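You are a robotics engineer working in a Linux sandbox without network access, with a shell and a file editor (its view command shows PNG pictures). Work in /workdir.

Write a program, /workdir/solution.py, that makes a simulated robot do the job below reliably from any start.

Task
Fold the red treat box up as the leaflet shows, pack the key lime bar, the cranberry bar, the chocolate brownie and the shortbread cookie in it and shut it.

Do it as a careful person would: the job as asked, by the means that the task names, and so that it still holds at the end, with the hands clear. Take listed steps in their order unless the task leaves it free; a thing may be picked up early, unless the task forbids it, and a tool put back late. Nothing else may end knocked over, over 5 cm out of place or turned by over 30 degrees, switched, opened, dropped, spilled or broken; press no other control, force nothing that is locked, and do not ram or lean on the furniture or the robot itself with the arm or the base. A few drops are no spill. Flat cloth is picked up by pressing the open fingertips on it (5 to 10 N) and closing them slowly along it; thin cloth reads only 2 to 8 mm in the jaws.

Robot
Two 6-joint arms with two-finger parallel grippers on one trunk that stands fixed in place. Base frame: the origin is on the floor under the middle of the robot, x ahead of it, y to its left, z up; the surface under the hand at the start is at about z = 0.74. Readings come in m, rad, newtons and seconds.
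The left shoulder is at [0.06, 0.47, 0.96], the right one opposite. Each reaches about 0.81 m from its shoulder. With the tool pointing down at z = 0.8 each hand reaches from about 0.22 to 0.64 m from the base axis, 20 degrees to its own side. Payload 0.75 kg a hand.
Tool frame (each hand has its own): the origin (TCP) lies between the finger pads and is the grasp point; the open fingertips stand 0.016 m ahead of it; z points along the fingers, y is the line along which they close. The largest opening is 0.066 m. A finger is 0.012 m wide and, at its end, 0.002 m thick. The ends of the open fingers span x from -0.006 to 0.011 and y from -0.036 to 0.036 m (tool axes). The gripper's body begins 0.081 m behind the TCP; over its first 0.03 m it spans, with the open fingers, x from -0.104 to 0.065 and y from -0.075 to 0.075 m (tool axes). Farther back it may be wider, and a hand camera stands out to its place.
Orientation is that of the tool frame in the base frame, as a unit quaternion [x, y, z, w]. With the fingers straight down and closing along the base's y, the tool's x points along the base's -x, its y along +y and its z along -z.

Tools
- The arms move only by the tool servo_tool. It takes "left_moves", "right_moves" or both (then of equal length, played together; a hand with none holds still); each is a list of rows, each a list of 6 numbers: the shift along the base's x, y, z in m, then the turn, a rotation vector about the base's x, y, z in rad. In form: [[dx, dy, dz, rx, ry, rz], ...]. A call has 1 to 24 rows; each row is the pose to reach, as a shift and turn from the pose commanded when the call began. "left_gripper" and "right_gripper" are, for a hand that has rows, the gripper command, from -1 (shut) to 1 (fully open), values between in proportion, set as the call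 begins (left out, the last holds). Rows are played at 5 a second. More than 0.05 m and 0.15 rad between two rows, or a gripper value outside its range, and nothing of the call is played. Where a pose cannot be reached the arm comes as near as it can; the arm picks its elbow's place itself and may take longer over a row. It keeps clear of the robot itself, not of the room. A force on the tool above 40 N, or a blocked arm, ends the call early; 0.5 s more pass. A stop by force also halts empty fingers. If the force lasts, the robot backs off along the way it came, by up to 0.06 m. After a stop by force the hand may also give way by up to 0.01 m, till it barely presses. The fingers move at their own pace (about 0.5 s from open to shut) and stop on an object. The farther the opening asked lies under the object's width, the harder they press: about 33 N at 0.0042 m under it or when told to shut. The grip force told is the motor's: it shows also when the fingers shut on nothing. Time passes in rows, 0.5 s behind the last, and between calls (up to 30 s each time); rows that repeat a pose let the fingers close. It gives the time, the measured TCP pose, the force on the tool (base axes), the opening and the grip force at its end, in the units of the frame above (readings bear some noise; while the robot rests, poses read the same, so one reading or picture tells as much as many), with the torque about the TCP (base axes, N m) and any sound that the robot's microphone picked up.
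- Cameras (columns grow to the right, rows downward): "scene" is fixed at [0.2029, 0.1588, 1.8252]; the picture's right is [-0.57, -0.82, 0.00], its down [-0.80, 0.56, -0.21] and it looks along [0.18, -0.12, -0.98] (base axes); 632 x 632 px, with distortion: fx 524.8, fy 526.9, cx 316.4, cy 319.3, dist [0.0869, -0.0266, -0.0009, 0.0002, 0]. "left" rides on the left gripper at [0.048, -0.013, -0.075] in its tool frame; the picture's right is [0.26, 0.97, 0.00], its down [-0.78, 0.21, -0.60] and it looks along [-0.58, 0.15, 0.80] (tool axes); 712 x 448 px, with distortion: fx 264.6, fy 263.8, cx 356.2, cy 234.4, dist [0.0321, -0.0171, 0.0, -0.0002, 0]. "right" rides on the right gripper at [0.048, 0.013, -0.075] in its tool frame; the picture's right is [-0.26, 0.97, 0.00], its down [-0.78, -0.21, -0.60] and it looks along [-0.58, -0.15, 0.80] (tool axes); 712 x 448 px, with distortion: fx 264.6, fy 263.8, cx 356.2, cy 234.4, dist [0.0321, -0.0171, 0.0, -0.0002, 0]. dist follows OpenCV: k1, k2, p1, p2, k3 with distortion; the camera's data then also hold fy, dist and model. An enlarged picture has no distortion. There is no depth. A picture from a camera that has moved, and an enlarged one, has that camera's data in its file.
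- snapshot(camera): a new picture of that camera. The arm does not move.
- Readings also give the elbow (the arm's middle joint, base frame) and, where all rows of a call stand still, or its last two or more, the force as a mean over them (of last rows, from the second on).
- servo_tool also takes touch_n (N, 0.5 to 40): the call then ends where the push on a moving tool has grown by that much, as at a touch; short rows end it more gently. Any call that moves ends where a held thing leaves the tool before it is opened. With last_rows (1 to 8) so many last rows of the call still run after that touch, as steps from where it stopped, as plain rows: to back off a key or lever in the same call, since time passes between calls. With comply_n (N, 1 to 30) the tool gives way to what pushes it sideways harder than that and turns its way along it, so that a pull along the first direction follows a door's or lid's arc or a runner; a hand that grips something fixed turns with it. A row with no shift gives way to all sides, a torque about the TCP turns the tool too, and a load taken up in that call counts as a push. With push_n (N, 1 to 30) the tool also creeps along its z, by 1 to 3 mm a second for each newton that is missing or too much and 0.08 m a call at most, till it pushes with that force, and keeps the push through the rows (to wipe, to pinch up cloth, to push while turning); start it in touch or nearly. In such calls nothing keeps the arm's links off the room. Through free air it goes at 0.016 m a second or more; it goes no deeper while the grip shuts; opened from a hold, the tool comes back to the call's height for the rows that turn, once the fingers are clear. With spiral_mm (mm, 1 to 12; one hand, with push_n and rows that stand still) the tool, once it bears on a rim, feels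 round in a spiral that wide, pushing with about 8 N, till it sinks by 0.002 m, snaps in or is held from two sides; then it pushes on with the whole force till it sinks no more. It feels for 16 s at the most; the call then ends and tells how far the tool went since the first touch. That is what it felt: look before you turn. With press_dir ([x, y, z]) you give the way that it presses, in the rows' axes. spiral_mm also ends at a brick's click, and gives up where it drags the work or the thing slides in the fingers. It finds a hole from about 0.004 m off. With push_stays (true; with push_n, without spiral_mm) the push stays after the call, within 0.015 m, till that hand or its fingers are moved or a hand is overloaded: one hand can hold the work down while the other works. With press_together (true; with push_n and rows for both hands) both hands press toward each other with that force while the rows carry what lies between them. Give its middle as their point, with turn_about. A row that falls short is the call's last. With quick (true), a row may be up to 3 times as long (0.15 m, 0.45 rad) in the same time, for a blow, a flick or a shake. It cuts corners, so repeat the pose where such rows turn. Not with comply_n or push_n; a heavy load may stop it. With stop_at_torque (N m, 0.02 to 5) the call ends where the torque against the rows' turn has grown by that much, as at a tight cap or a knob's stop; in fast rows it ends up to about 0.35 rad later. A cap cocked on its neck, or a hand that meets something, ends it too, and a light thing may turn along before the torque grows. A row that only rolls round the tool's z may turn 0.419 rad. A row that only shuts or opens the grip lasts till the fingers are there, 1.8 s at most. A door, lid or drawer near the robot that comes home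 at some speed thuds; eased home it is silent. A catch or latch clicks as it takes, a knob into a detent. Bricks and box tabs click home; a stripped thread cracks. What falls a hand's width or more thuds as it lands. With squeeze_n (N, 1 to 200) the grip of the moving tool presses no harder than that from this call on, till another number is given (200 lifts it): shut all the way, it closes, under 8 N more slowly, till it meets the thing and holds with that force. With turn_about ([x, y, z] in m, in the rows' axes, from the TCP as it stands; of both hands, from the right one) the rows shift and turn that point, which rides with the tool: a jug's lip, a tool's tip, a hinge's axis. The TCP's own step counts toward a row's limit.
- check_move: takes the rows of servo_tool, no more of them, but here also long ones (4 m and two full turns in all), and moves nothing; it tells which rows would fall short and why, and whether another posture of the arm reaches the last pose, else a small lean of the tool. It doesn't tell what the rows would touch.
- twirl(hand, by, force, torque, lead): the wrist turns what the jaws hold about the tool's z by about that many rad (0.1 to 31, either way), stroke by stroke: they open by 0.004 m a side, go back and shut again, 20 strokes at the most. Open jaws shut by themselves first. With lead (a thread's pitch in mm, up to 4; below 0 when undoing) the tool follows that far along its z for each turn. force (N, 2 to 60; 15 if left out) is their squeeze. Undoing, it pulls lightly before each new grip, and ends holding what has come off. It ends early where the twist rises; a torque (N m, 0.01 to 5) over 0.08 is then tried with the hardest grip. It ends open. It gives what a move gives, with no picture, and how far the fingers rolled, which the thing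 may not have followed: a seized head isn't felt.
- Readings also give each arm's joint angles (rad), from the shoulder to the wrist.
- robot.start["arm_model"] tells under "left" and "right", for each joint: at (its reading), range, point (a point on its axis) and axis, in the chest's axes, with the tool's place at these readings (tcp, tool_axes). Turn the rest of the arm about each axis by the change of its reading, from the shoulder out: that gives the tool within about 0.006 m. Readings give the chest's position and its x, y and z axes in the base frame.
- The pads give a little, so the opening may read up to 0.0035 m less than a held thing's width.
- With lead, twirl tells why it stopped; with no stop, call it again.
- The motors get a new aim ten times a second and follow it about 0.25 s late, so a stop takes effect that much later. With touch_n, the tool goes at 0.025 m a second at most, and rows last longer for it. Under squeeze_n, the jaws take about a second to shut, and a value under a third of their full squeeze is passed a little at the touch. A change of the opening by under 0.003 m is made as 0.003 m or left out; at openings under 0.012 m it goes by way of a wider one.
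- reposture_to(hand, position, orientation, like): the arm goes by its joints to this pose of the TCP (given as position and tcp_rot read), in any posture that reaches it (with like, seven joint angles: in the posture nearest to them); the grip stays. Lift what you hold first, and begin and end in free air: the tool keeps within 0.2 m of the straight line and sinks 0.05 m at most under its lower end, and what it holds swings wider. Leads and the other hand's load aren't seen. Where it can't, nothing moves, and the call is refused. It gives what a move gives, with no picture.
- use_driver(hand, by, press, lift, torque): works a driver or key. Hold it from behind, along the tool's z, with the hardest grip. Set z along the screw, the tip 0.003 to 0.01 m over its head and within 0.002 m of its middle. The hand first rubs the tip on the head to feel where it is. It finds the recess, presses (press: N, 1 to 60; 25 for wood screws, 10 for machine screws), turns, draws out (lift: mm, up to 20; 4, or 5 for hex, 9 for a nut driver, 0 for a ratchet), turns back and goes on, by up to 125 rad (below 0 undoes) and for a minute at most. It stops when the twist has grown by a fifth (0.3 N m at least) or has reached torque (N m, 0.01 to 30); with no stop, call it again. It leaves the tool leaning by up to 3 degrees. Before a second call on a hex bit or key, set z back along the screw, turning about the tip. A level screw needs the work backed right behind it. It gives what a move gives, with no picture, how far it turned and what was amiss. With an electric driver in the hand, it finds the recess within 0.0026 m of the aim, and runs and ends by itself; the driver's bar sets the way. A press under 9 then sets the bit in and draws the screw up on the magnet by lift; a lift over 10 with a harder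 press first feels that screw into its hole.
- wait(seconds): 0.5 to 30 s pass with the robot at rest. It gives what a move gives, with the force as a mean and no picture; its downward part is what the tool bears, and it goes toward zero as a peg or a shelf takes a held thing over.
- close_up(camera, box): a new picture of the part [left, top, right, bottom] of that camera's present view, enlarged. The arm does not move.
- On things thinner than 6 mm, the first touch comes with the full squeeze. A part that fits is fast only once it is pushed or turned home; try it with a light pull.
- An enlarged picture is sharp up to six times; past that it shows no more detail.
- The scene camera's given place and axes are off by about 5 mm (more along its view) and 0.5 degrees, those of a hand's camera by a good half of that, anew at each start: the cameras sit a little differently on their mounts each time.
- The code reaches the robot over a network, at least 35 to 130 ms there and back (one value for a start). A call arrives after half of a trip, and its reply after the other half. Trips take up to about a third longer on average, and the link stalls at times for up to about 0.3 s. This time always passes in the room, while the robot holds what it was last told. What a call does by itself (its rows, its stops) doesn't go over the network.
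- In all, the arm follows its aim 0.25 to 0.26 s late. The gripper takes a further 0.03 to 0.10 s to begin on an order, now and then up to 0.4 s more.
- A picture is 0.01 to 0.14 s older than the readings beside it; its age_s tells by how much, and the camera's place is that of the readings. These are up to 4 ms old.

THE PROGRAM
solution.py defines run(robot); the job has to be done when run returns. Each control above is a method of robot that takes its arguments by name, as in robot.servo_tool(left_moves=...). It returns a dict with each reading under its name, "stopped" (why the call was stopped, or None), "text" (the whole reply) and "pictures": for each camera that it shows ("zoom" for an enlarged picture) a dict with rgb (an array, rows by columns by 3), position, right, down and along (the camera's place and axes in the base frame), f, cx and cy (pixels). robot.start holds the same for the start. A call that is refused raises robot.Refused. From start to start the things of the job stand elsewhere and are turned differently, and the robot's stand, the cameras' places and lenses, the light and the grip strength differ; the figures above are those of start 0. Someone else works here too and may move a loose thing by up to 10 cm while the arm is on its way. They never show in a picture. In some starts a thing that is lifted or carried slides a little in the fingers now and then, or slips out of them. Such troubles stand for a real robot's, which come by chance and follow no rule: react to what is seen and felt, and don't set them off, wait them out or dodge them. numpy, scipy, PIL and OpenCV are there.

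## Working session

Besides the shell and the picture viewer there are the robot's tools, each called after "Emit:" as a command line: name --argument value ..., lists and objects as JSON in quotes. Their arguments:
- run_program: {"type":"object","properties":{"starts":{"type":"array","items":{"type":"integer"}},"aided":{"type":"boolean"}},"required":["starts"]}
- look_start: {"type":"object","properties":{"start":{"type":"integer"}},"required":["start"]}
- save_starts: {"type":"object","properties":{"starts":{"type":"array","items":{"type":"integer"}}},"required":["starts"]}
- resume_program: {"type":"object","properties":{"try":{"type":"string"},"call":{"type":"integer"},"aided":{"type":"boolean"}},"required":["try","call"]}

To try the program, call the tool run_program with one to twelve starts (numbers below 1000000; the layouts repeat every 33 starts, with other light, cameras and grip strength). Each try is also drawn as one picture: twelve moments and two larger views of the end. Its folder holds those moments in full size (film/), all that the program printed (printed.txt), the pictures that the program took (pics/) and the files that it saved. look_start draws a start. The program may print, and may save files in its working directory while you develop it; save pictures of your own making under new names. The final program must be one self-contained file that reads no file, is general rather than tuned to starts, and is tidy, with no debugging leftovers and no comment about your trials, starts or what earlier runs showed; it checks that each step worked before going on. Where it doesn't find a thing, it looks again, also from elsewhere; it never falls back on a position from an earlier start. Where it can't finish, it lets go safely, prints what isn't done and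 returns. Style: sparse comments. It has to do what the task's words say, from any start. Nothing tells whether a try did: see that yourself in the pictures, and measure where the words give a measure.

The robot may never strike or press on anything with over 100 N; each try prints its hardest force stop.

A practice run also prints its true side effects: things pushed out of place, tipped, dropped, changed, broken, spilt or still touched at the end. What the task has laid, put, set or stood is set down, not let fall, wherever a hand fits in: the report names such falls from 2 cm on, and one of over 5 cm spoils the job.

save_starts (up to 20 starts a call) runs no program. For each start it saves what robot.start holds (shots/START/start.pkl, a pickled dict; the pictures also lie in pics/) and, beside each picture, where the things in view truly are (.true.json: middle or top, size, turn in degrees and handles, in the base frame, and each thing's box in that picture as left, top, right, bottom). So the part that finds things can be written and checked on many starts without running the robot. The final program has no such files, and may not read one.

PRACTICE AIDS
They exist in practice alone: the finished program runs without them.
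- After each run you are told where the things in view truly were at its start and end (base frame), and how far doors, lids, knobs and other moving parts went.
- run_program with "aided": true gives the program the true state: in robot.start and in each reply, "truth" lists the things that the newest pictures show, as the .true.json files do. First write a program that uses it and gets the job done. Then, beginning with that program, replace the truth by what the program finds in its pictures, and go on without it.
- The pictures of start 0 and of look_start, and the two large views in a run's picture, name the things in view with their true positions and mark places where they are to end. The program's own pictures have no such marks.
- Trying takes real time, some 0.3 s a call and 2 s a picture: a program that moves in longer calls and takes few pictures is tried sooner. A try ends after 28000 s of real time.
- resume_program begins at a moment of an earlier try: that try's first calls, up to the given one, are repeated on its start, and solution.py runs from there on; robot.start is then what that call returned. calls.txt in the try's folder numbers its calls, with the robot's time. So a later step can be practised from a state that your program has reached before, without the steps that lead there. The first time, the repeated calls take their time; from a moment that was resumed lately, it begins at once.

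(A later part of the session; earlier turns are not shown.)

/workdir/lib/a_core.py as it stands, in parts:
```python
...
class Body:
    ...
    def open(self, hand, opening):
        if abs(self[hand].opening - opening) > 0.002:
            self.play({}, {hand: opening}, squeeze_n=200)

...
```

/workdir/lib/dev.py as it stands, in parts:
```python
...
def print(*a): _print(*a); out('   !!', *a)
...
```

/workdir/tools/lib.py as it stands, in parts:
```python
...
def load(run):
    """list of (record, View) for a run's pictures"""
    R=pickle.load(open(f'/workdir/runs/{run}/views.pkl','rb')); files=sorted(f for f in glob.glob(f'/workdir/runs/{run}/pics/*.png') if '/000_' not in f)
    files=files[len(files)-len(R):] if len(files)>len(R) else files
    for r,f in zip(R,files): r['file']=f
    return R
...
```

```bash
cd /workdir && cat lib/e_pack.py lib/dev.py exp/full.py
```

```text
# ---------------------------------------------------------------- handling the treats

BITE, SQUEEZE = 0.0045, 4
# The room that the hands need around the box while they fold it (mm).
ROOM = [(s * x, y) for x, y in ((60, -230), (170, -140), (170, 290), (60, 370)) for s in (1, -1)]
LOOKOUTS = [(0.26, 0.4, 0.98), (0.42, 0.38, 0.95), (0.3, 0.2, 1.0), (0.44, 0.22, 0.98)]
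# The outermost corners of the hand, from its fingertips.
HAND = np.array([[-0.114, 0.023, -0.108], [-0.114, -0.023, -0.108], [0, 0.076, -0.087], [0, -0.076, -0.087],
                 [0.06, 0, -0.088]])


def heading(v):
    return np.arctan2(v[1], v[0])


def depth_in(hull, point):
    return cv2.pointPolygonTest(hull, (float(point[0]), float(point[1])), True)


class Packing(Bench):
    """Finding, moving and packing the treats."""

    def nearer_hand(self, p):
        return "left" if p[1] > -0.03 else "right"

    def search(self, names):
        """Finds these treats, from one lookout after another."""
        best, views = dict.fromkeys(names, (0.12, None)), []
        first = self.nearer_hand(self.treats[names[0]].p) if names[0] in self.treats else "left"
        for pair in (LOOKOUTS[:2], LOOKOUTS[2:]):
            for hand in (first, OTHER[first]):
                for spot in pair:
                    if min(score for score, _ in best.values()) < 0.4:
                        p = np.array(spot) * [1, INWARD[hand], 1]
                        self.approach(hand, Pose(p, leaning(self.body[hand], p, 0)), 0.066, 0)
                        views.append(self.view(hand))
                        for name in names:
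                            treat, score = find_treat(views[-1], name, self.box)
                            best[name] = max(best[name], (score, treat), key=lambda pair: pair[0])
                self.rest(hand)
        for name, (score, treat) in best.items():
            if treat is None:
                treat, score = find_treat(self.view("scene"), name, self.box)
                if score < 0.12:
                    raise Trouble(f"the {name} was not found")
            self.treats[name] = treat
        for view in views:
            self.chart(view)

    def grasp(self, treat, turn, lean, cant):
        """The pose that takes the treat across, turned and slanted along it and across it (degrees)."""
        along, across = rot(UP * (treat.yaw + np.radians(turn))).T[:2]
        R = frame(along * np.tan(np.radians(lean)) + across * np.tan(np.radians(cant)) - UP, across)
        return touching(treat.p + UP * (BITE + 0.02 * abs(sin(cant)) - 0.002 * abs(sin(lean))) + R[:, 2] * [0.005, 0.005, 0], R)

    def path(self, start, goal):
        """The places that a treat is carried through: low, but clear of the other treats and of the box."""
        points, cloud = np.linspace(start, goal, 4 + int(np.linalg.norm(goal - start) / 0.025)), self.box.cloud()
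        gaps = np.linalg.norm(points[:, None, :2] - cloud[:, :2], axis=2)
        points[:, 2] = np.maximum((cloud[:, 2] + 0.014 - np.maximum(gaps - 0.055, 0) * 1.5).max(1), TABLE + 0.026)
        return np.vstack([points, goal])

    def route(self, treat, grasp, path, turn):
        """The hand's poses along the path, turning the treat by this much on the way."""
        turns = [rot(UP * turn * part) for part in np.append(np.linspace(0, 1, len(path) - 1), 1)]
        return [Pose(p + R @ (grasp.p - treat.p), R @ grasp.R) for p, R in zip(path, turns)]

    def plan(self, hand, treat, goal, way, leans, cants=(0,)):
        """The best way to take the treat and bring it to the goal with its length along way: the grasp's angles and
        the turn. None if there is none."""
        arm, path, options = self.body[hand], self.path(treat.p, goal), []
        cloud = self.box.cloud()
        obstacles = np.vstack([cloud[cloud[:, 2] > TABLE + 0.01, :2], arm.shoulder[:2], *[
            other.outline(margin) for other in self.treats.values() if other is not treat for margin in (0, -0.01)]])
        step = 30 if treat.round else 90 if treat.length == treat.width else 180
        for angles in product(range(0, 360, step), leans, cants):
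            pose = self.grasp(treat, *angles)
            q = arm.solve(pose)
            if (q is None or q[1] > arm.range[1, 1] - 0.08 or arm.solve(pose.shifted(UP * 0.08)) is None
                    or (pose.p + HAND @ pose.R.T)[:, 2].min() < TABLE + 0.03):
                continue
            short = (heading(way) - treat.yaw - np.radians(angles[0]) + np.pi) % (2 * np.pi) - np.pi
            for turn in (short, short - np.copysign(2 * np.pi, short)):
                poses = [pose.shifted(UP * 0.08), pose, *self.route(treat, pose, path, turn)]
                # What stands at the back of the table leans away.
                corners = np.vstack([pose.p + HAND @ pose.R.T for pose in poses])
                corners[:, 0] = np.maximum(corners[:, 0] - 0.5 * (corners[:, 2] - TABLE), 0.36)
                fingers = [pose.p + pose.R @ [x, y, 0] for x in (-0.005, 0.005) for y in (-0.036, 0.036)]
                gap = min(np.linalg.norm(obstacles - finger[:2], axis=1).min() for finger in fingers)
                risk = max(0.02 - self.margins(corners).min(), 0) + max(0.012 - gap, 0) * 5
                options.append((abs(angles[1]) / 10 + abs(angles[2]) / 4 + abs(turn) * 0.3 + risk * 100, angles, turn, poses))
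        for _, angles, turn, poses in sorted(options, key=lambda option: option[0]):
            try:
                rows = self.body.trace(hand, poses[1:], (arm.solve(poses[0]), np.zeros(3)))
            except Trouble:
                continue
            if rows[-1][0][1] < arm.range[1, 1] - 0.13:
                return angles, turn
        return None

    def move_treat(self, hand, name, goal, way, angles, turn):
        """Takes a treat as planned, once a close look shows it there, and sets it down at the goal."""
        arm, treat = self.body[hand], self.treats[name]
        grasp = self.grasp(treat, *angles)
        self.approach(hand, grasp, 0.066, 0.08)
        period = np.pi / 2 if treat.length == treat.width else np.pi
        for slack, height in ((0.03, 0.024), (0.008, 0)):
            seen, score = find_treat(self.view(hand), name, self.box, treat.p, z=treat.p[2])
            if score < 0.15:
                del self.treats[name]
                raise Trouble(f"the {name} is no longer there")
            twist = 0 if treat.round else (seen.yaw - treat.yaw + period / 2) % period - period / 2
            moved = np.linalg.norm(seen.p - treat.p) > slack or abs(twist) > slack * 20
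            seen.yaw, turn = treat.yaw + twist, turn - twist
            treat = self.treats[name] = seen
            if moved:
                raise Trouble(f"the {name} has been moved")
            grasp = self.grasp(treat, *angles)
            self.body.move(**{hand: [(grasp.shifted(UP * 0.024), 0.02), (grasp.shifted(UP * height), 0.006)]})
        poses = self.route(treat, grasp, self.path(treat.p, goal), turn)
        rows = self.body.trace(hand, [(poses[0], 0.012), *poses[1:-1], (poses[-1].shifted(UP * 0.012), 0.015), (poses[-1], 0.004)])
        self.body.grip(hand, 0, SQUEEZE, 12)
        del self.treats[name]
        try:
            if not treat.width - 0.008 < arm.opening < treat.width + 0.007:
                raise Trouble(f"the {name} is not in the fingers")
            self.body.play({hand: rows})
        except Trouble:
            self.put_down(hand)
            raise
        self.treats[name] = Treat(name, goal, heading(way))
        self.body.open(hand, treat.width + 0.009)
        self.body.move(**{hand: [(poses[-1].shifted(UP * 0.024), 0.008),
                                 *[pose.shifted(UP * 0.02) for pose in poses[-2::-1] if pose.p[2] > TABLE + 0.045]]})

    def put_down(self, hand):
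        """After a mishap: sets down what may still be in the fingers, and raises the hand over the box."""
        arm = self.body[hand]
        here = arm.actual()
        if arm.opening > 0.03:
            self.body.move(**{hand: [(Pose([*here.p[:2], TABLE + CARD + BITE], here.R), 0.008)]})
        self.body.open(hand, 0.06)
        self.body.move(**{hand: [Pose([*here.p[:2], max(here.p[2], self.box.cloud()[:, 2].max()) + 0.03], here.R)]})

    def room(self):
        """The part of the table that the box and the hands will need."""
        between = Box((self.box.p + PLACE.p) / 2, rot(rotvec(PLACE.R @ self.box.R.T) / 2) @ self.box.R, self.box.angles)
        points = np.vstack([[PLACE.at(*corner) for corner in ROOM], *self.box.slabs(), *between.slabs()])
        return cv2.convexHull(points[:, :2].astype(np.float32))

    def free_spot(self, hand, name, room):
        """A place on the table within the hand's easy reach, clear of the room and of the other treats."""
        spots = np.array([(x, y, TABLE) for x in MAP_X[::2] if 0.32 < x < 0.6 for y in MAP_Y[::2]])
        spots = spots[abs(np.linalg.norm((spots - self.body[hand].shoulder)[:, :2], axis=1) - 0.41) < 0.14]
        clear = np.min([self.margins(spots) - 0.04, [-depth_in(room, p) - 0.036 for p in spots],
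                        *[np.linalg.norm(spots - other.p, axis=1) - 0.08
                          for other in self.treats.values() if other.name != name]], 0)
        return spots[np.argmax(np.minimum(clear, 0.012) - 0.03 * np.linalg.norm(spots - self.treats[name].p, axis=1))]

    def park(self, name, room):
        """Moves a treat to a free place from where it is easily taken."""
        if name not in self.treats:
            self.search([name])
        treat = self.treats[name]
        hand = self.nearer_hand(treat.p)
        goal = self.free_spot(hand, name, room)
        way = goal - self.body[hand].shoulder
        plan = self.plan(hand, treat, goal, way, (0, 10, 20, 30, 40, 45), (0, 10, -10))
        if plan is None:
            self.draw_nearer(hand, self.treats.pop(name))
        else:
            self.move_treat(hand, name, goal, way, *plan)

    def draw_nearer(self, hand, treat):
        """Draws a treat that lies too far to be gripped toward the arm, under a light fingertip."""
        arm = self.body[hand]
        inward = unit((arm.shoulder - treat.p) * [1, 1, 0])
        distance = np.linalg.norm((treat.p - arm.shoulder)[:2])
        if distance < 0.55:
            raise Trouble(f"the {treat.name} cannot be gripped")
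        start, end = (touching(treat.p + inward * by + UP * TALL,
                               leaning(arm, treat.p, np.interp(distance - by, [0.56, 0.72], [8, 48]))) for by in (0.008, 0.12))
        self.approach(hand, start, 0, 0.025)
        self.press(3, **{hand: start})
        self.body.move(**{hand: [(end.pressing(inward - UP * 3), 0.006)]})
        self.lift(hand)

    def stow(self, name):
        """Puts a treat in its place in the box; one that lies awkwardly is first brought nearer."""
        if name not in self.treats:
            self.search([name])
        treat = self.treats[name]
        hand = self.nearer_hand(treat.p)
        goal, way = self.box.at(*TREATS[name][3], CARD * 1000), self.box.way(0, INWARD[hand])
        plan = self.plan(hand, treat, goal, way, (0, 8, 15, 22))
        if plan is None:
            corners = np.vstack(self.box.slabs())[:, :2].astype(np.float32)
            self.park(name, cv2.convexHull(np.vstack([corners + [[0, 0.03]], corners]).astype(np.float32)))
        else:
            self.move_treat(hand, name, goal, way, *plan)

    def look_inside(self):
        """Sees from above where the packed treats lie, and forgets those that are not there."""
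        self.approach("left", Pose(self.box.at(0, -35, 130), self.tool(0, 12, (0, -1))), 0.066, 0)
        view = self.view("left")
        for name in filter(self.inside, TREATS):
            self.treats[name], score = find_treat(view, name, self.box, self.box.p, 0.075, TABLE + CARD)
            if score < 0.1:
                del self.treats[name]
        self.rest("left")

    def inside(self, name):
        """Whether a treat is known to lie within the box's walls."""
        return name in self.treats and bool(np.all(abs(self.box.local(self.treats[name].p)[:2]) < [72, 66]))


# ---- dev only
import pickle, sys, os, time, traceback
np.set_printoptions(precision=4, suppress=True, linewidth=200)
LOG = []; VIEWS = []; J = []
TRUE = {'near side':'right side','far side':'left side','near front ear':'right front ear','far front ear':'left front ear','near back ear':'right back ear','far back ear':'left back ear','front':'front wall','top':'wall top','inner':'inner wall','back':'back wall','lid':'lid','flap':'lid flap','near wing':'right lid wing','far wing':'left lid wing'}
def sh(n): return ''.join(w[0] for w in n.split()) if ' ' in n else n
def out(*a):
    with open('dev.txt', 'a') as f: _print(*a, file=f)
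_print = print
def print(*a): _print(*a); out('   !!', *a)
class Spy:
    def __init__(s, robot):
        s.robot = robot; s.start = robot.start; s.Refused = robot.Refused; s.n = 0; s.off = np.zeros(3); s.dyaw = 0; s.truth = {}; s.clock = robot.start.get('clock', 0); s.note(robot.start)
    def note(s, r):
        s.clock = r.get('clock', s.clock)
        for t in r.get('truth') or []: s.truth[t['name']] = dict(t, n=s.n)
    def __getattr__(s, name):
        def call(**kw):
            try: r = getattr(s.robot, name)(**kw)
            except s.Refused as e: out('   refused', name, str(e)[:150]); raise
            s.n += 1; s.note(r)
            if r.get('heard') or r.get('stopped'): out(f'   c{s.n} t{s.clock:.0f}', r.get('heard') or '', r.get('stopped') or '')
            LOG.append((name, kw, {k: v for k, v in r.items() if k != 'pictures'})); return r
        return call
def save(): pickle.dump(LOG, open('log.pkl', 'wb')); pickle.dump(VIEWS, open('views.pkl', 'wb'))
def pack_(v):
    if isinstance(v, Box): return ('Box', v.p, v.R, dict(v.angles))
    if isinstance(v, Treat): return ('Treat', v.name, v.p, v.yaw)
    return v
def checkpoint(j, name):
    spy = j.body.robot
    pickle.dump(dict(box=pack_(j.box), treats=[pack_(t) for t in j.treats.values()], arms={h: a.__dict__ for h, a in j.body.arms.items()}, n=spy.n, off=spy.off, dyaw=spy.dyaw, clicks=j.body.clicks, table=j.table, extra={k: v for k, v in j.__dict__.items() if k not in ('body', 'box', 'treats', 'views', 'table')}), open(f'ck_{name}.pkl', 'wb')); out(f'[ck {name}: call {spy.n}]')
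def restore(robot, run, name):
    d = pickle.load(open(f'/workdir/runs/{run}/ck_{name}.pkl', 'rb')); spy = Spy(robot); spy.n, spy.off, spy.dyaw = d['n'], d['off'], d['dyaw']
    j = Job.__new__(Job); j.__dict__.update(d.get('extra', {})); j.box = Box(*d['box'][1:]); j.treats = {t[1]: Treat(*t[1:]) for t in d['treats']}; j.views = []; j.table = d['table']
    j.body = b = Body.__new__(Body); b.robot = spy; b.arms = {}; b.reply = robot.start; b.clicks = d['clicks']
    for h, v in d['arms'].items(): a = b.arms[h] = Arm.__new__(Arm); a.__dict__.update(v)
    J[:] = [j]; j.views = [j.view(h) for h in HANDS]; return j
def ang(j, n, age=2):
    spy = j.body.robot; t = spy.truth.get('red treat box ' + TRUE[n]); return t['now'] if t and t['n'] > spy.n - age else np.nan
< truncated lines 259-265 >
...0):
    sc = J[1] if len(J) > 1 else J.append(View(j.body.look('scene'))) or J[1]
    P = j.box.at(x, y, z); c = sc.project(P); w = sc.picture['f'] * size / 2 / np.linalg.norm(P - sc.p)
    return j.view('scene', np.clip([c[0]-w, c[1]-w, c[0]+w, c[1]+w], 0, 631))
def say(j, tag, h, look=True):
    a = j.body[h]
    if look: zm(j, 0, 40, 0.45, 30)
    out('    ', tag, f'w{a.opening*1000:.1f}', loc(j,h), 'e', ((a.actual().p-a.goal().p)@j.box.R*1000).round(0), 'F', (a.felt@j.box.R).round(0), tr(j, 1))
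def hook_(cls, name, after):
    f = getattr(cls, name)
    def g(s, *a, **k):
        r = f(s, *a, **k)
        try: after(s, r, *a, **k)
        except RuntimeError: raise
        except Exception as e: out('hook error', name, repr(e))
        return r
    setattr(cls, name, g)
def stamp(j): return f'c{j.body.robot.n} t{j.body.robot.clock:.0f}'
def _view(j, v, camera, part=None):
    spy = j.body.robot; VIEWS.append(dict(n=spy.n, camera=camera, p=v.p.copy(), R=v.R.copy(), lens={k: x for k, x in v.picture.items() if k != 'rgb'}, box=pack_(j.box), who=sys._getframe(2).f_code.co_name, truth={k: t for k, t in spy.truth.items() if t['n'] >= spy.n}, off=spy.off))
def _locate(j, r):
    spy = j.body.robot; t = spy.truth.get('red treat box')
    if t and not spy.off.any(): spy.off = j.box.p - t['centre']; spy.dyaw = np.degrees(j.box.yaw) - t['yaw']; out('  offset', spy.off)
    d = PLACE.local(j.box.p); out('  ', stamp(j), f'box({d[0]:.0f},{d[1]:.0f},{np.degrees(j.box.yaw)-180:.1f}) mm{mismatch(j.views, j.box):.3f} [{j.box.angles["near side"]:.0f},{j.box.angles["far side"]:.0f}]', tr(j))
    if t and t['n'] > spy.n - 2 and np.linalg.norm((np.array(t['centre']) + spy.off - j.box.p)[:2]) > 0.02: raise RuntimeError('box mislocated')
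hook_(Bench, 'view', _view); hook_(Bench, 'locate', _locate)
hook_(Bench, 'survey', lambda j, r: out(stamp(j), 'survey', j.box.p, np.degrees(j.box.yaw).round(1)))
hook_(Bench, 'calibrate', lambda j, r, h: out(stamp(j), 'calibrate', h, r, CAL[0].round(1), np.degrees(j.body[h].offsets).round(1), (j.body[h].shift * 1000).round(0)))
CAL = [np.zeros(0)]; hook_(Arm, 'calibrate', lambda a, r, s: CAL.__setitem__(0, r))
_gauge = gauge
def gauge(views, box, name, low, high):
    r = _gauge(views, box, name, low, high); out('    gauge', sh(name), r); return r
_seam = gauge_ear
def gauge_ear(views, box, name):
    r = _seam(views, box, name); out('    seam', sh(name), r[0], f'{r[1]:.2f}'); return r
_find = find_treat
def find_treat(view, name, box, *a, **k):
    t, s = _find(view, name, box, *a, **k); spy = J[0].body.robot; T = spy.truth.get(name); per = 90 if 'brow' in name else 180
    e = f" err{((t.p - T['centre'] - spy.off)[:2] * 1000).round(0)} {0 if t.round else (np.degrees(t.yaw) - T['yaw'] + per/2) % per - per/2:.0f}" if T and T['n'] >= spy.n else ''
    if s > 0.1 or e or a: out(f'    c{spy.n} see', name[:3], f'{s:.2f}', t.p[:2].round(3), e)
    return t, s
hook_(Folding, 'prise', lambda j, r, h, c, *a: out('    prise', c.name, r, ' '.join(f"{l[2][h + '_gripper_width'] * 1000:.0f}/{l[2][h + '_grip_force']:.0f}/{l[2][h + '_force'][2]:.0f}" for l in LOG[-9:-2] if l[0] in ('servo_tool', 'wait'))))
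hook_(Packing, 'plan', lambda j, r, h, t, goal, *a: out('    plan', h, t.name[:3], t.p[:2].round(3), '->', goal[:2].round(3), r and (r[0], round(np.degrees(r[1])))))
hook_(Body, 'grip', lambda b, r, h, o, f, *a: f < 8 and out(f'    c{b.robot.n} grip w{b[h].opening*1000:.1f} g{b.reply[h + "_grip_force"]}'))
_attempt = Bench.attempt; NCK = [0]
def attempt(j, what, *a, **k):
    checkpoint(j, str(j.body.robot.n)); out(stamp(j), what.upper()); _attempt(j, what, *a, **k)
Bench.attempt = attempt
_stand = Bench.stand_back
STAGES = ('get_ready', 'fold_sides', 'fold_ears', 'fold_front', 'fold_lid', 'fold_back', 'pack', 'shut')
def stages(j, first='get_ready', last='shut'):
    try:
        for s in STAGES[STAGES.index(first):STAGES.index(last) + 1]:
            if s != first: checkpoint(j, s)
            getattr(j, s)()
        _print('DONE', last, stamp(j))
    except Trouble as e: print('STOPPED', s, e); j.stand_back()
    except Exception: out(traceback.format_exc()); _print(traceback.format_exc()[-100:])
    finally: save()
def fresh(robot):
    j = Job(Spy(robot)); J[:] = [j]; return j
def peek(j, h, tag, *names):
    a = j.body[h]; j.view(h); g = j.body.reply[h + '_grip_force']
    if any(np.isnan(ang(j, n, 1)) for n in names): zm(j, 0, 40, 0.45, 30)
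    t = j.body.robot.truth.get('red treat box'); e = j.box.local(np.array(t['centre']) + j.body.robot.off)
    out('  ', tag, f'w{a.opening*1000:.1f} g{g}', loc(j,h,-1), loc(j,h,1), 'e', ((a.actual().p-a.goal().p)@j.box.R*1000).round(0), 'F', (a.felt@j.box.R).round(0), ' '.join(f'{sh(n)}={ang(j,n,2):.1f}' for n in names), f"box({e[0]:.0f},{e[1]:.0f},{(t['yaw'] + j.body.robot.dyaw - np.degrees(j.box.yaw) + 180) % 360 - 180:.1f})")
WATCH = []
def watch(method, *names):
    cls = Folding if hasattr(Folding, method) else Packing; f = getattr(cls, method)
    def g(s, *a, **k):
        WATCH.append((method, names))
        try: return f(s, *a, **k)
        finally: WATCH.pop()
    setattr(cls, method, g)
def _watched(b, r, *a, **k):
    if not WATCH or not WATCH[-1][1]: return
    j = J[0]; hands = [h for h in HANDS if a and isinstance(a[0], dict) and h in a[0]] or WATCHED[:1]
    if not hands or sys._getframe(2).f_code.co_name == 'open': return
    WATCHED[:] = hands; method, names = WATCH[-1]; peek(j, hands[0], f'c{b.robot.n} {method[:9]} {hands[0][0]}', *names)
WATCHED = []; hook_(Body, 'play', _watched); hook_(Body, 'wait', _watched)
watch('square_sides', 'near side', 'far side')
for m in ('raise_front', 'roll_front'): watch(m, 'front', 'top', 'inner', 'near side', 'far side')
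for m in ('lift_lid', 'raise_back'): watch(m, 'back', 'lid', 'near wing')
for m in ('swing_lid', 'tuck_flap'): watch(m, 'back', 'lid', 'flap', 'near wing', 'far wing')
_pack = Job.pack
def pack(j):
    _pack(j); keep = dict(j.treats); j.look_inside(); j.treats = keep
Job.pack = pack
def run(robot): stages(fresh(robot))
```

```bash
cd /workdir && sed -n 40,52p lib/dev.py; cat tools/sub.py tools/log.sh tools/smoke.py tools/dry3.py; ls shots | head -30; python3 - <<'E'
import json,glob
f=sorted(glob.glob('shots/1/pics/*scene*.true.json'))[0]
for t in json.load(open(f)) if isinstance(json.load(open(f)),list) else json.load(open(f))['things']:
    if 'box' not in t['name'] or t['name']=='red treat box': print(t)
E
```

```text
    J[:] = [j]; j.views = [j.view(h) for h in HANDS]; return j
def ang(j, n, age=2):
    spy = j.body.robot; t = spy.truth.get('red treat box ' + TRUE[n]); return t['now'] if t and t['n'] > spy.n - age else np.nan
def tr(j, age=2):
    spy = j.body.robot; o = ' '.join(f"{sh(n)}={ang(j,n,age):.0f}" for n in TRUE if abs(ang(j,n,age)) > 1.5); t = spy.truth.get('red treat box')
    if t and t['n'] > spy.n - age:
        e = j.box.local(np.array(t['centre']) + spy.off); o += f" err({e[0]:.0f},{e[1]:.0f},{(t['yaw'] + spy.dyaw - np.degrees(j.box.yaw) + 180) % 360 - 180:.1f})" + (f" tilt{t['tilt']}" if t['tilt'] else '')
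    return o
def loc(j, h, f=0): a = j.body[h].actual(); return j.box.local(a.p + f*a.R[:,1]*j.body[h].opening/2).round(0)
def zm(j, x=0, y=0, size=0.33, z=0):
    sc = J[1] if len(J) > 1 else J.append(View(j.body.look('scene'))) or J[1]
    P = j.box.at(x, y, z); c = sc.project(P); w = sc.picture['f'] * size / 2 / np.linalg.norm(P - sc.p)
    return j.view('scene', np.clip([c[0]-w, c[1]-w, c[0]+w, c[1]+w], 0, 631))
def sub(f,a,b):
    f=f if '/' in f else [x for x in __import__('glob').glob('/workdir/lib/*.py') if x.split('/')[-1].startswith(f)][0]
    s=open(f).read(); assert s.count(a)==1,(f,a,s.count(a)); open(f,'w').write(s.replace(a,b))
def cut(f,a,b,new):
    """replace from the start of a up to (not including) b"""
    f=f if '/' in f else [x for x in __import__('glob').glob('/workdir/lib/*.py') if x.split('/')[-1].startswith(f)][0]
    s=open(f).read(); assert s.count(a)==1,(f,a,s.count(a)); i=s.index(a); k=s.index(b,i+1) if b else len(s); open(f,'w').write(s[:i]+new+s[k:])
#!/bin/bash
# log.sh RUN [from-regex] : compact dev log
grep -v '^\[ck' /workdir/runs/$1/dev.txt | sed -n "/${2:-.}/,\$p" | grep -v 'see ... 0\.[0]\|^  File\|^    [a-z~]*[ ^~]*$' | cut -c1-${3:-150}
# runs solution.py against a fake robot that returns the start's pictures, to catch plain errors
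import pickle,os,runpy,numpy as np,sys
os.chdir('/tmp'); G=runpy.run_path('/workdir/solution.py'); st=pickle.load(open('/workdir/shots/12/start.pkl','rb'))
class F:
    Refused=KeyError; start=st; n=0
    def __getattr__(s,name):
        def call(**k):
            s.n+=1
            if s.n>int(sys.argv[1]): raise SystemExit('enough')
            return dict(st,stopped=None,pictures=dict(st['pictures'],zoom=st['pictures']['scene']))
        return call
G['run'](F())
# kinematic clearance check with faked vision: dry3.py START [stage ...]
import sys,pickle,os,json,glob,numpy as np
from scipy.spatial import cKDTree
from scipy.spatial.transform import Rotation as Rot
G={}; exec(compile(''.join(open(f'/workdir/lib/{n}.py').read() for n in ('a_core','b_see','b_treat','c_bench','d_fold','e_pack','f_job')),'solution.py','exec'),G); globals().update({k:v for k,v in G.items() if not k.startswith('__')})
S=int(sys.argv[1]); st=pickle.load(open(f'/workdir/shots/{S}/start.pkl','rb')); T={}
for fn in glob.glob(f'/workdir/shots/{S}/pics/000_*.true.json'):
    d=json.load(open(fn)); T.update({t['name']:t for t in (d['things'] if isinstance(d,dict) else d)})
src=open('/workdir/tools/dry2.py').read(); exec(src[src.index('def grid'):src.index('class Fake')])
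class Fake:
    Refused=RuntimeError; start=st; w={'left':0.066,'right':0.066}; t=0
    def reply(s):
        r=dict(st,clock=s.t,stopped=None,text='',heard='click click')
        for h,a in j.body.arms.items():
            p,R=a.chain(a.aim)[:2]; r[h+'_position']=list(p); r[h+'_tcp_rot']=list(Rot.from_matrix(R).as_quat()); r[h+'_joint angles']=list(np.insert(a.aim,2,0)); r[h+'_gripper_width']=s.w[h]
        return r
    def reposture_to(s,hand,like,**k): j.body[hand].aim=np.delete(like,2); s.t+=2.5; return s.reply()
    def servo_tool(s,**k): s.t+=0.6+0.2*max(len(v) for n,v in k.items() if 'moves' in n); return s.reply()
    def wait(s,seconds): s.t+=seconds; return s.reply()
f=Fake(); j=Job(f); t=T['red treat box']; j.box=Box([*t['centre'][:2],0.74],rot(UP*np.radians(t['yaw'])))
W={n:Treat(n,[*T[n]['centre'][:2],0.74],np.radians(T[n]['yaw'])) for n in TREATS}; SC=View(st['pictures']['scene']); CUR=[None]
Bench.view=lambda s,*a:SC; Bench.locate=lambda s:None; Bench.survey=lambda s:(s.rest('right','left'),s.chart(SC),[s.chart(View(st['pictures'][h])) for h in HANDS])
def stands(s,n,a,*k): s.box.angles[n]=a; return True
Job.ear_angle=lambda s,n:s.box.angles[n]
if os.environ.get('SHIFT'):
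    for h,a in j.body.arms.items(): a.shift=np.array(eval(os.environ['SHIFT']))*[1,INWARD[h],1]/1000
Bench.stands=stands; G['fit_view']=lambda *a:(None,0); cal=Bench.calibrate; Bench.calibrate=lambda s,h:cal(s,h) or True
def ft(v,n,*a,**k): CUR[0]=n; return Treat(n,W[n].p,W[n].yaw),0.9
G['find_treat']=ft; mt=Packing.move_treat
def move_treat(s,h,n,goal,way,angles,turn):
    print('   move',h,n[:3],W[n].p[:2].round(3),goal[:2].round(3),angles,round(np.degrees(turn))); mt(s,h,n,goal,way,angles,turn); W[n]=s.treats[n]
Packing.move_treat=move_treat
dn=Packing.draw_nearer
def draw_nearer(s,h,t):
    dn(s,h,t); W[t.name]=Treat(t.name,t.p+unit((s.body[h].shoulder-t.p)*[1,1,0])*0.11,t.yaw); print('   drawn',t.name)
Packing.draw_nearer=draw_nearer
M={}; play0=Body.play
def note(k,v,info=''):
    if k not in M or v<M[k][0]: M[k]=(v,info)
def play(b,rows,grip=None,**o):
    for h,w in (grip or {}).items(): f.w[h]=W[CUR[0]].width if o.get('squeeze_n')==SQUEEZE else w+0.007 if 11<o.get('squeeze_n',0)<18 else w
    tag=sys._getframe(1); names=[]
    while tag and len(names)<4:
        if tag.f_code.co_name not in ('move','<module>','anchor','travel'): names.append(f'{tag.f_code.co_name}')
        tag=tag.f_back
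    tag='<'.join(names[:2]); T=cKDTree(j.box.cloud()); C={h:cloud(h,f.w[h]) for h in HANDS}
    for i in range(0,max([len(r) for r in rows.values()]+[0]),2):
        V={}
        for h in HANDS:
            a=b[h]; q=rows[h][min(i,len(rows[h])-1)][0] if h in rows else a.aim; p,R,_,pts=a.chain(q); p=p+a.shift; pts=pts+a.shift; body,fin=(c@R.T+p for c in C[h])
            fore=pts[2]+(pts[3]-pts[2])*np.linspace(0,1,16)[:,None]; V[h]=np.vstack([body,fin]),fore
            if h in rows:
                note('table',body[:,2].min()-0.74,tag); note('box',min(T.query(body)[0].min(),T.query(fore)[0].min()-0.035),tag); A=np.vstack([body,fin])
                if 'dry' in o: note('fingers',T.query(fin)[0].min(),tag)
                note('leaflet',(0.60+0.55*(A[:,2]-0.74)-A[:,0]).min(),tag); note('lim',np.minimum(q-a.range[:,0],a.range[:,1]-q).min()/1000*57.3,tag)
                note('shelf',0.56-A[:,1].max(),tag); low=A[A[:,2]<0.86]; note('platform',(low[:,0].min() if len(low) else 1)-0.2,tag)
                if 'dry' not in o: note('q4',abs(q[4])/1000*57.3,tag); prev=rows[h][min(i,len(rows[h])-1)-1][0] if 0<i else a.aim; note('-dq',-abs(q-prev).max()*57.3/1000,tag)
        (A,fa),(B,fb)=V['left'],V['right']; tb=cKDTree(B)
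        note('hands',min(tb.query(A)[0].min(),tb.query(fa)[0].min()-0.035,cKDTree(A).query(fb)[0].min()-0.035),tag)
    if 'dry' not in o: return play0(b,rows,grip,**o)
anchor0=Body.anchor
def anchor(b,h,q):
    a=b[h]; play(b,{h:[(a.aim+(q-a.aim)*t,np.zeros(3)) for t in np.linspace(0,1,20)[1:]]},dry=True); anchor0(b,h,q)
Body.anchor=anchor; Body.play=play
lim=dict(table=25,box=15,leaflet=-150,q4=15,lim=8,platform=20,hands=30,fingers=12,shelf=15); lim['-dq']=-17
for s in sys.argv[2:] or ('get_ready','fold_sides','fold_ears','fold_front','fold_lid','fold_back','pack','shut'):
    M.clear(); t0=f.t
    if s=='fold': j.box.angles|={n:90 for n in NAMES if n!='floor'}|dict(back=48,lid=0,flap=66); continue
    try: getattr(j,s)()
    except Trouble as e: print('TROUBLE',e)
    print(S,s,f'{f.t-t0:.0f}s',' '.join(f"{k}={v*1000:.0f}[{i}]" for k,(v,i) in M.items() if v*1000<lim[k]))
0
1
10
11
12
13
14
15
16
17
18
19
2
3
4
5
6
7
8
9
{'name': 'red treat box', 'centre': [0.482, 0.099, 0.741], 'size': [0.173, 0.163, 0.003], 'yaw': 173.0, 'tilt': 0, 'foot_top_z': [0.74, 0.743], 'box': [273, 282, 378, 351]}
{'name': 'key lime bar', 'centre': [0.757, 0.311, 0.749], 'size': [0.066, 0.04, 0.019], 'yaw': -116.0, 'tilt': 0, 'foot_top_z': [0.74, 0.759], 'box': [361, 202, 380, 227]}
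{'name': 'cranberry bar', 'centre': [0.415, 0.388, 0.749], 'size': [0.066, 0.04, 0.019], 'yaw': 131.0, 'tilt': 0, 'foot_top_z': [0.74, 0.759], 'box': [217, 239, 249, 261]}
{'name': 'chocolate brownie', 'centre': [0.583, 0.404, 0.749], 'size': [0.048, 0.048, 0.019], 'yaw': -86.0, 'tilt': 0, 'foot_top_z': [0.74, 0.759], 'box': [277, 208, 297, 231]}
{'name': 'shortbread cookie', 'centre': [0.547, -0.317, 0.749], 'size': [0.05, 0.05, 0.018], 'yaw': 112.0, 'tilt': 0, 'foot_top_z': [0.74, 0.758], 'box': [460, 430, 487, 456]}
```

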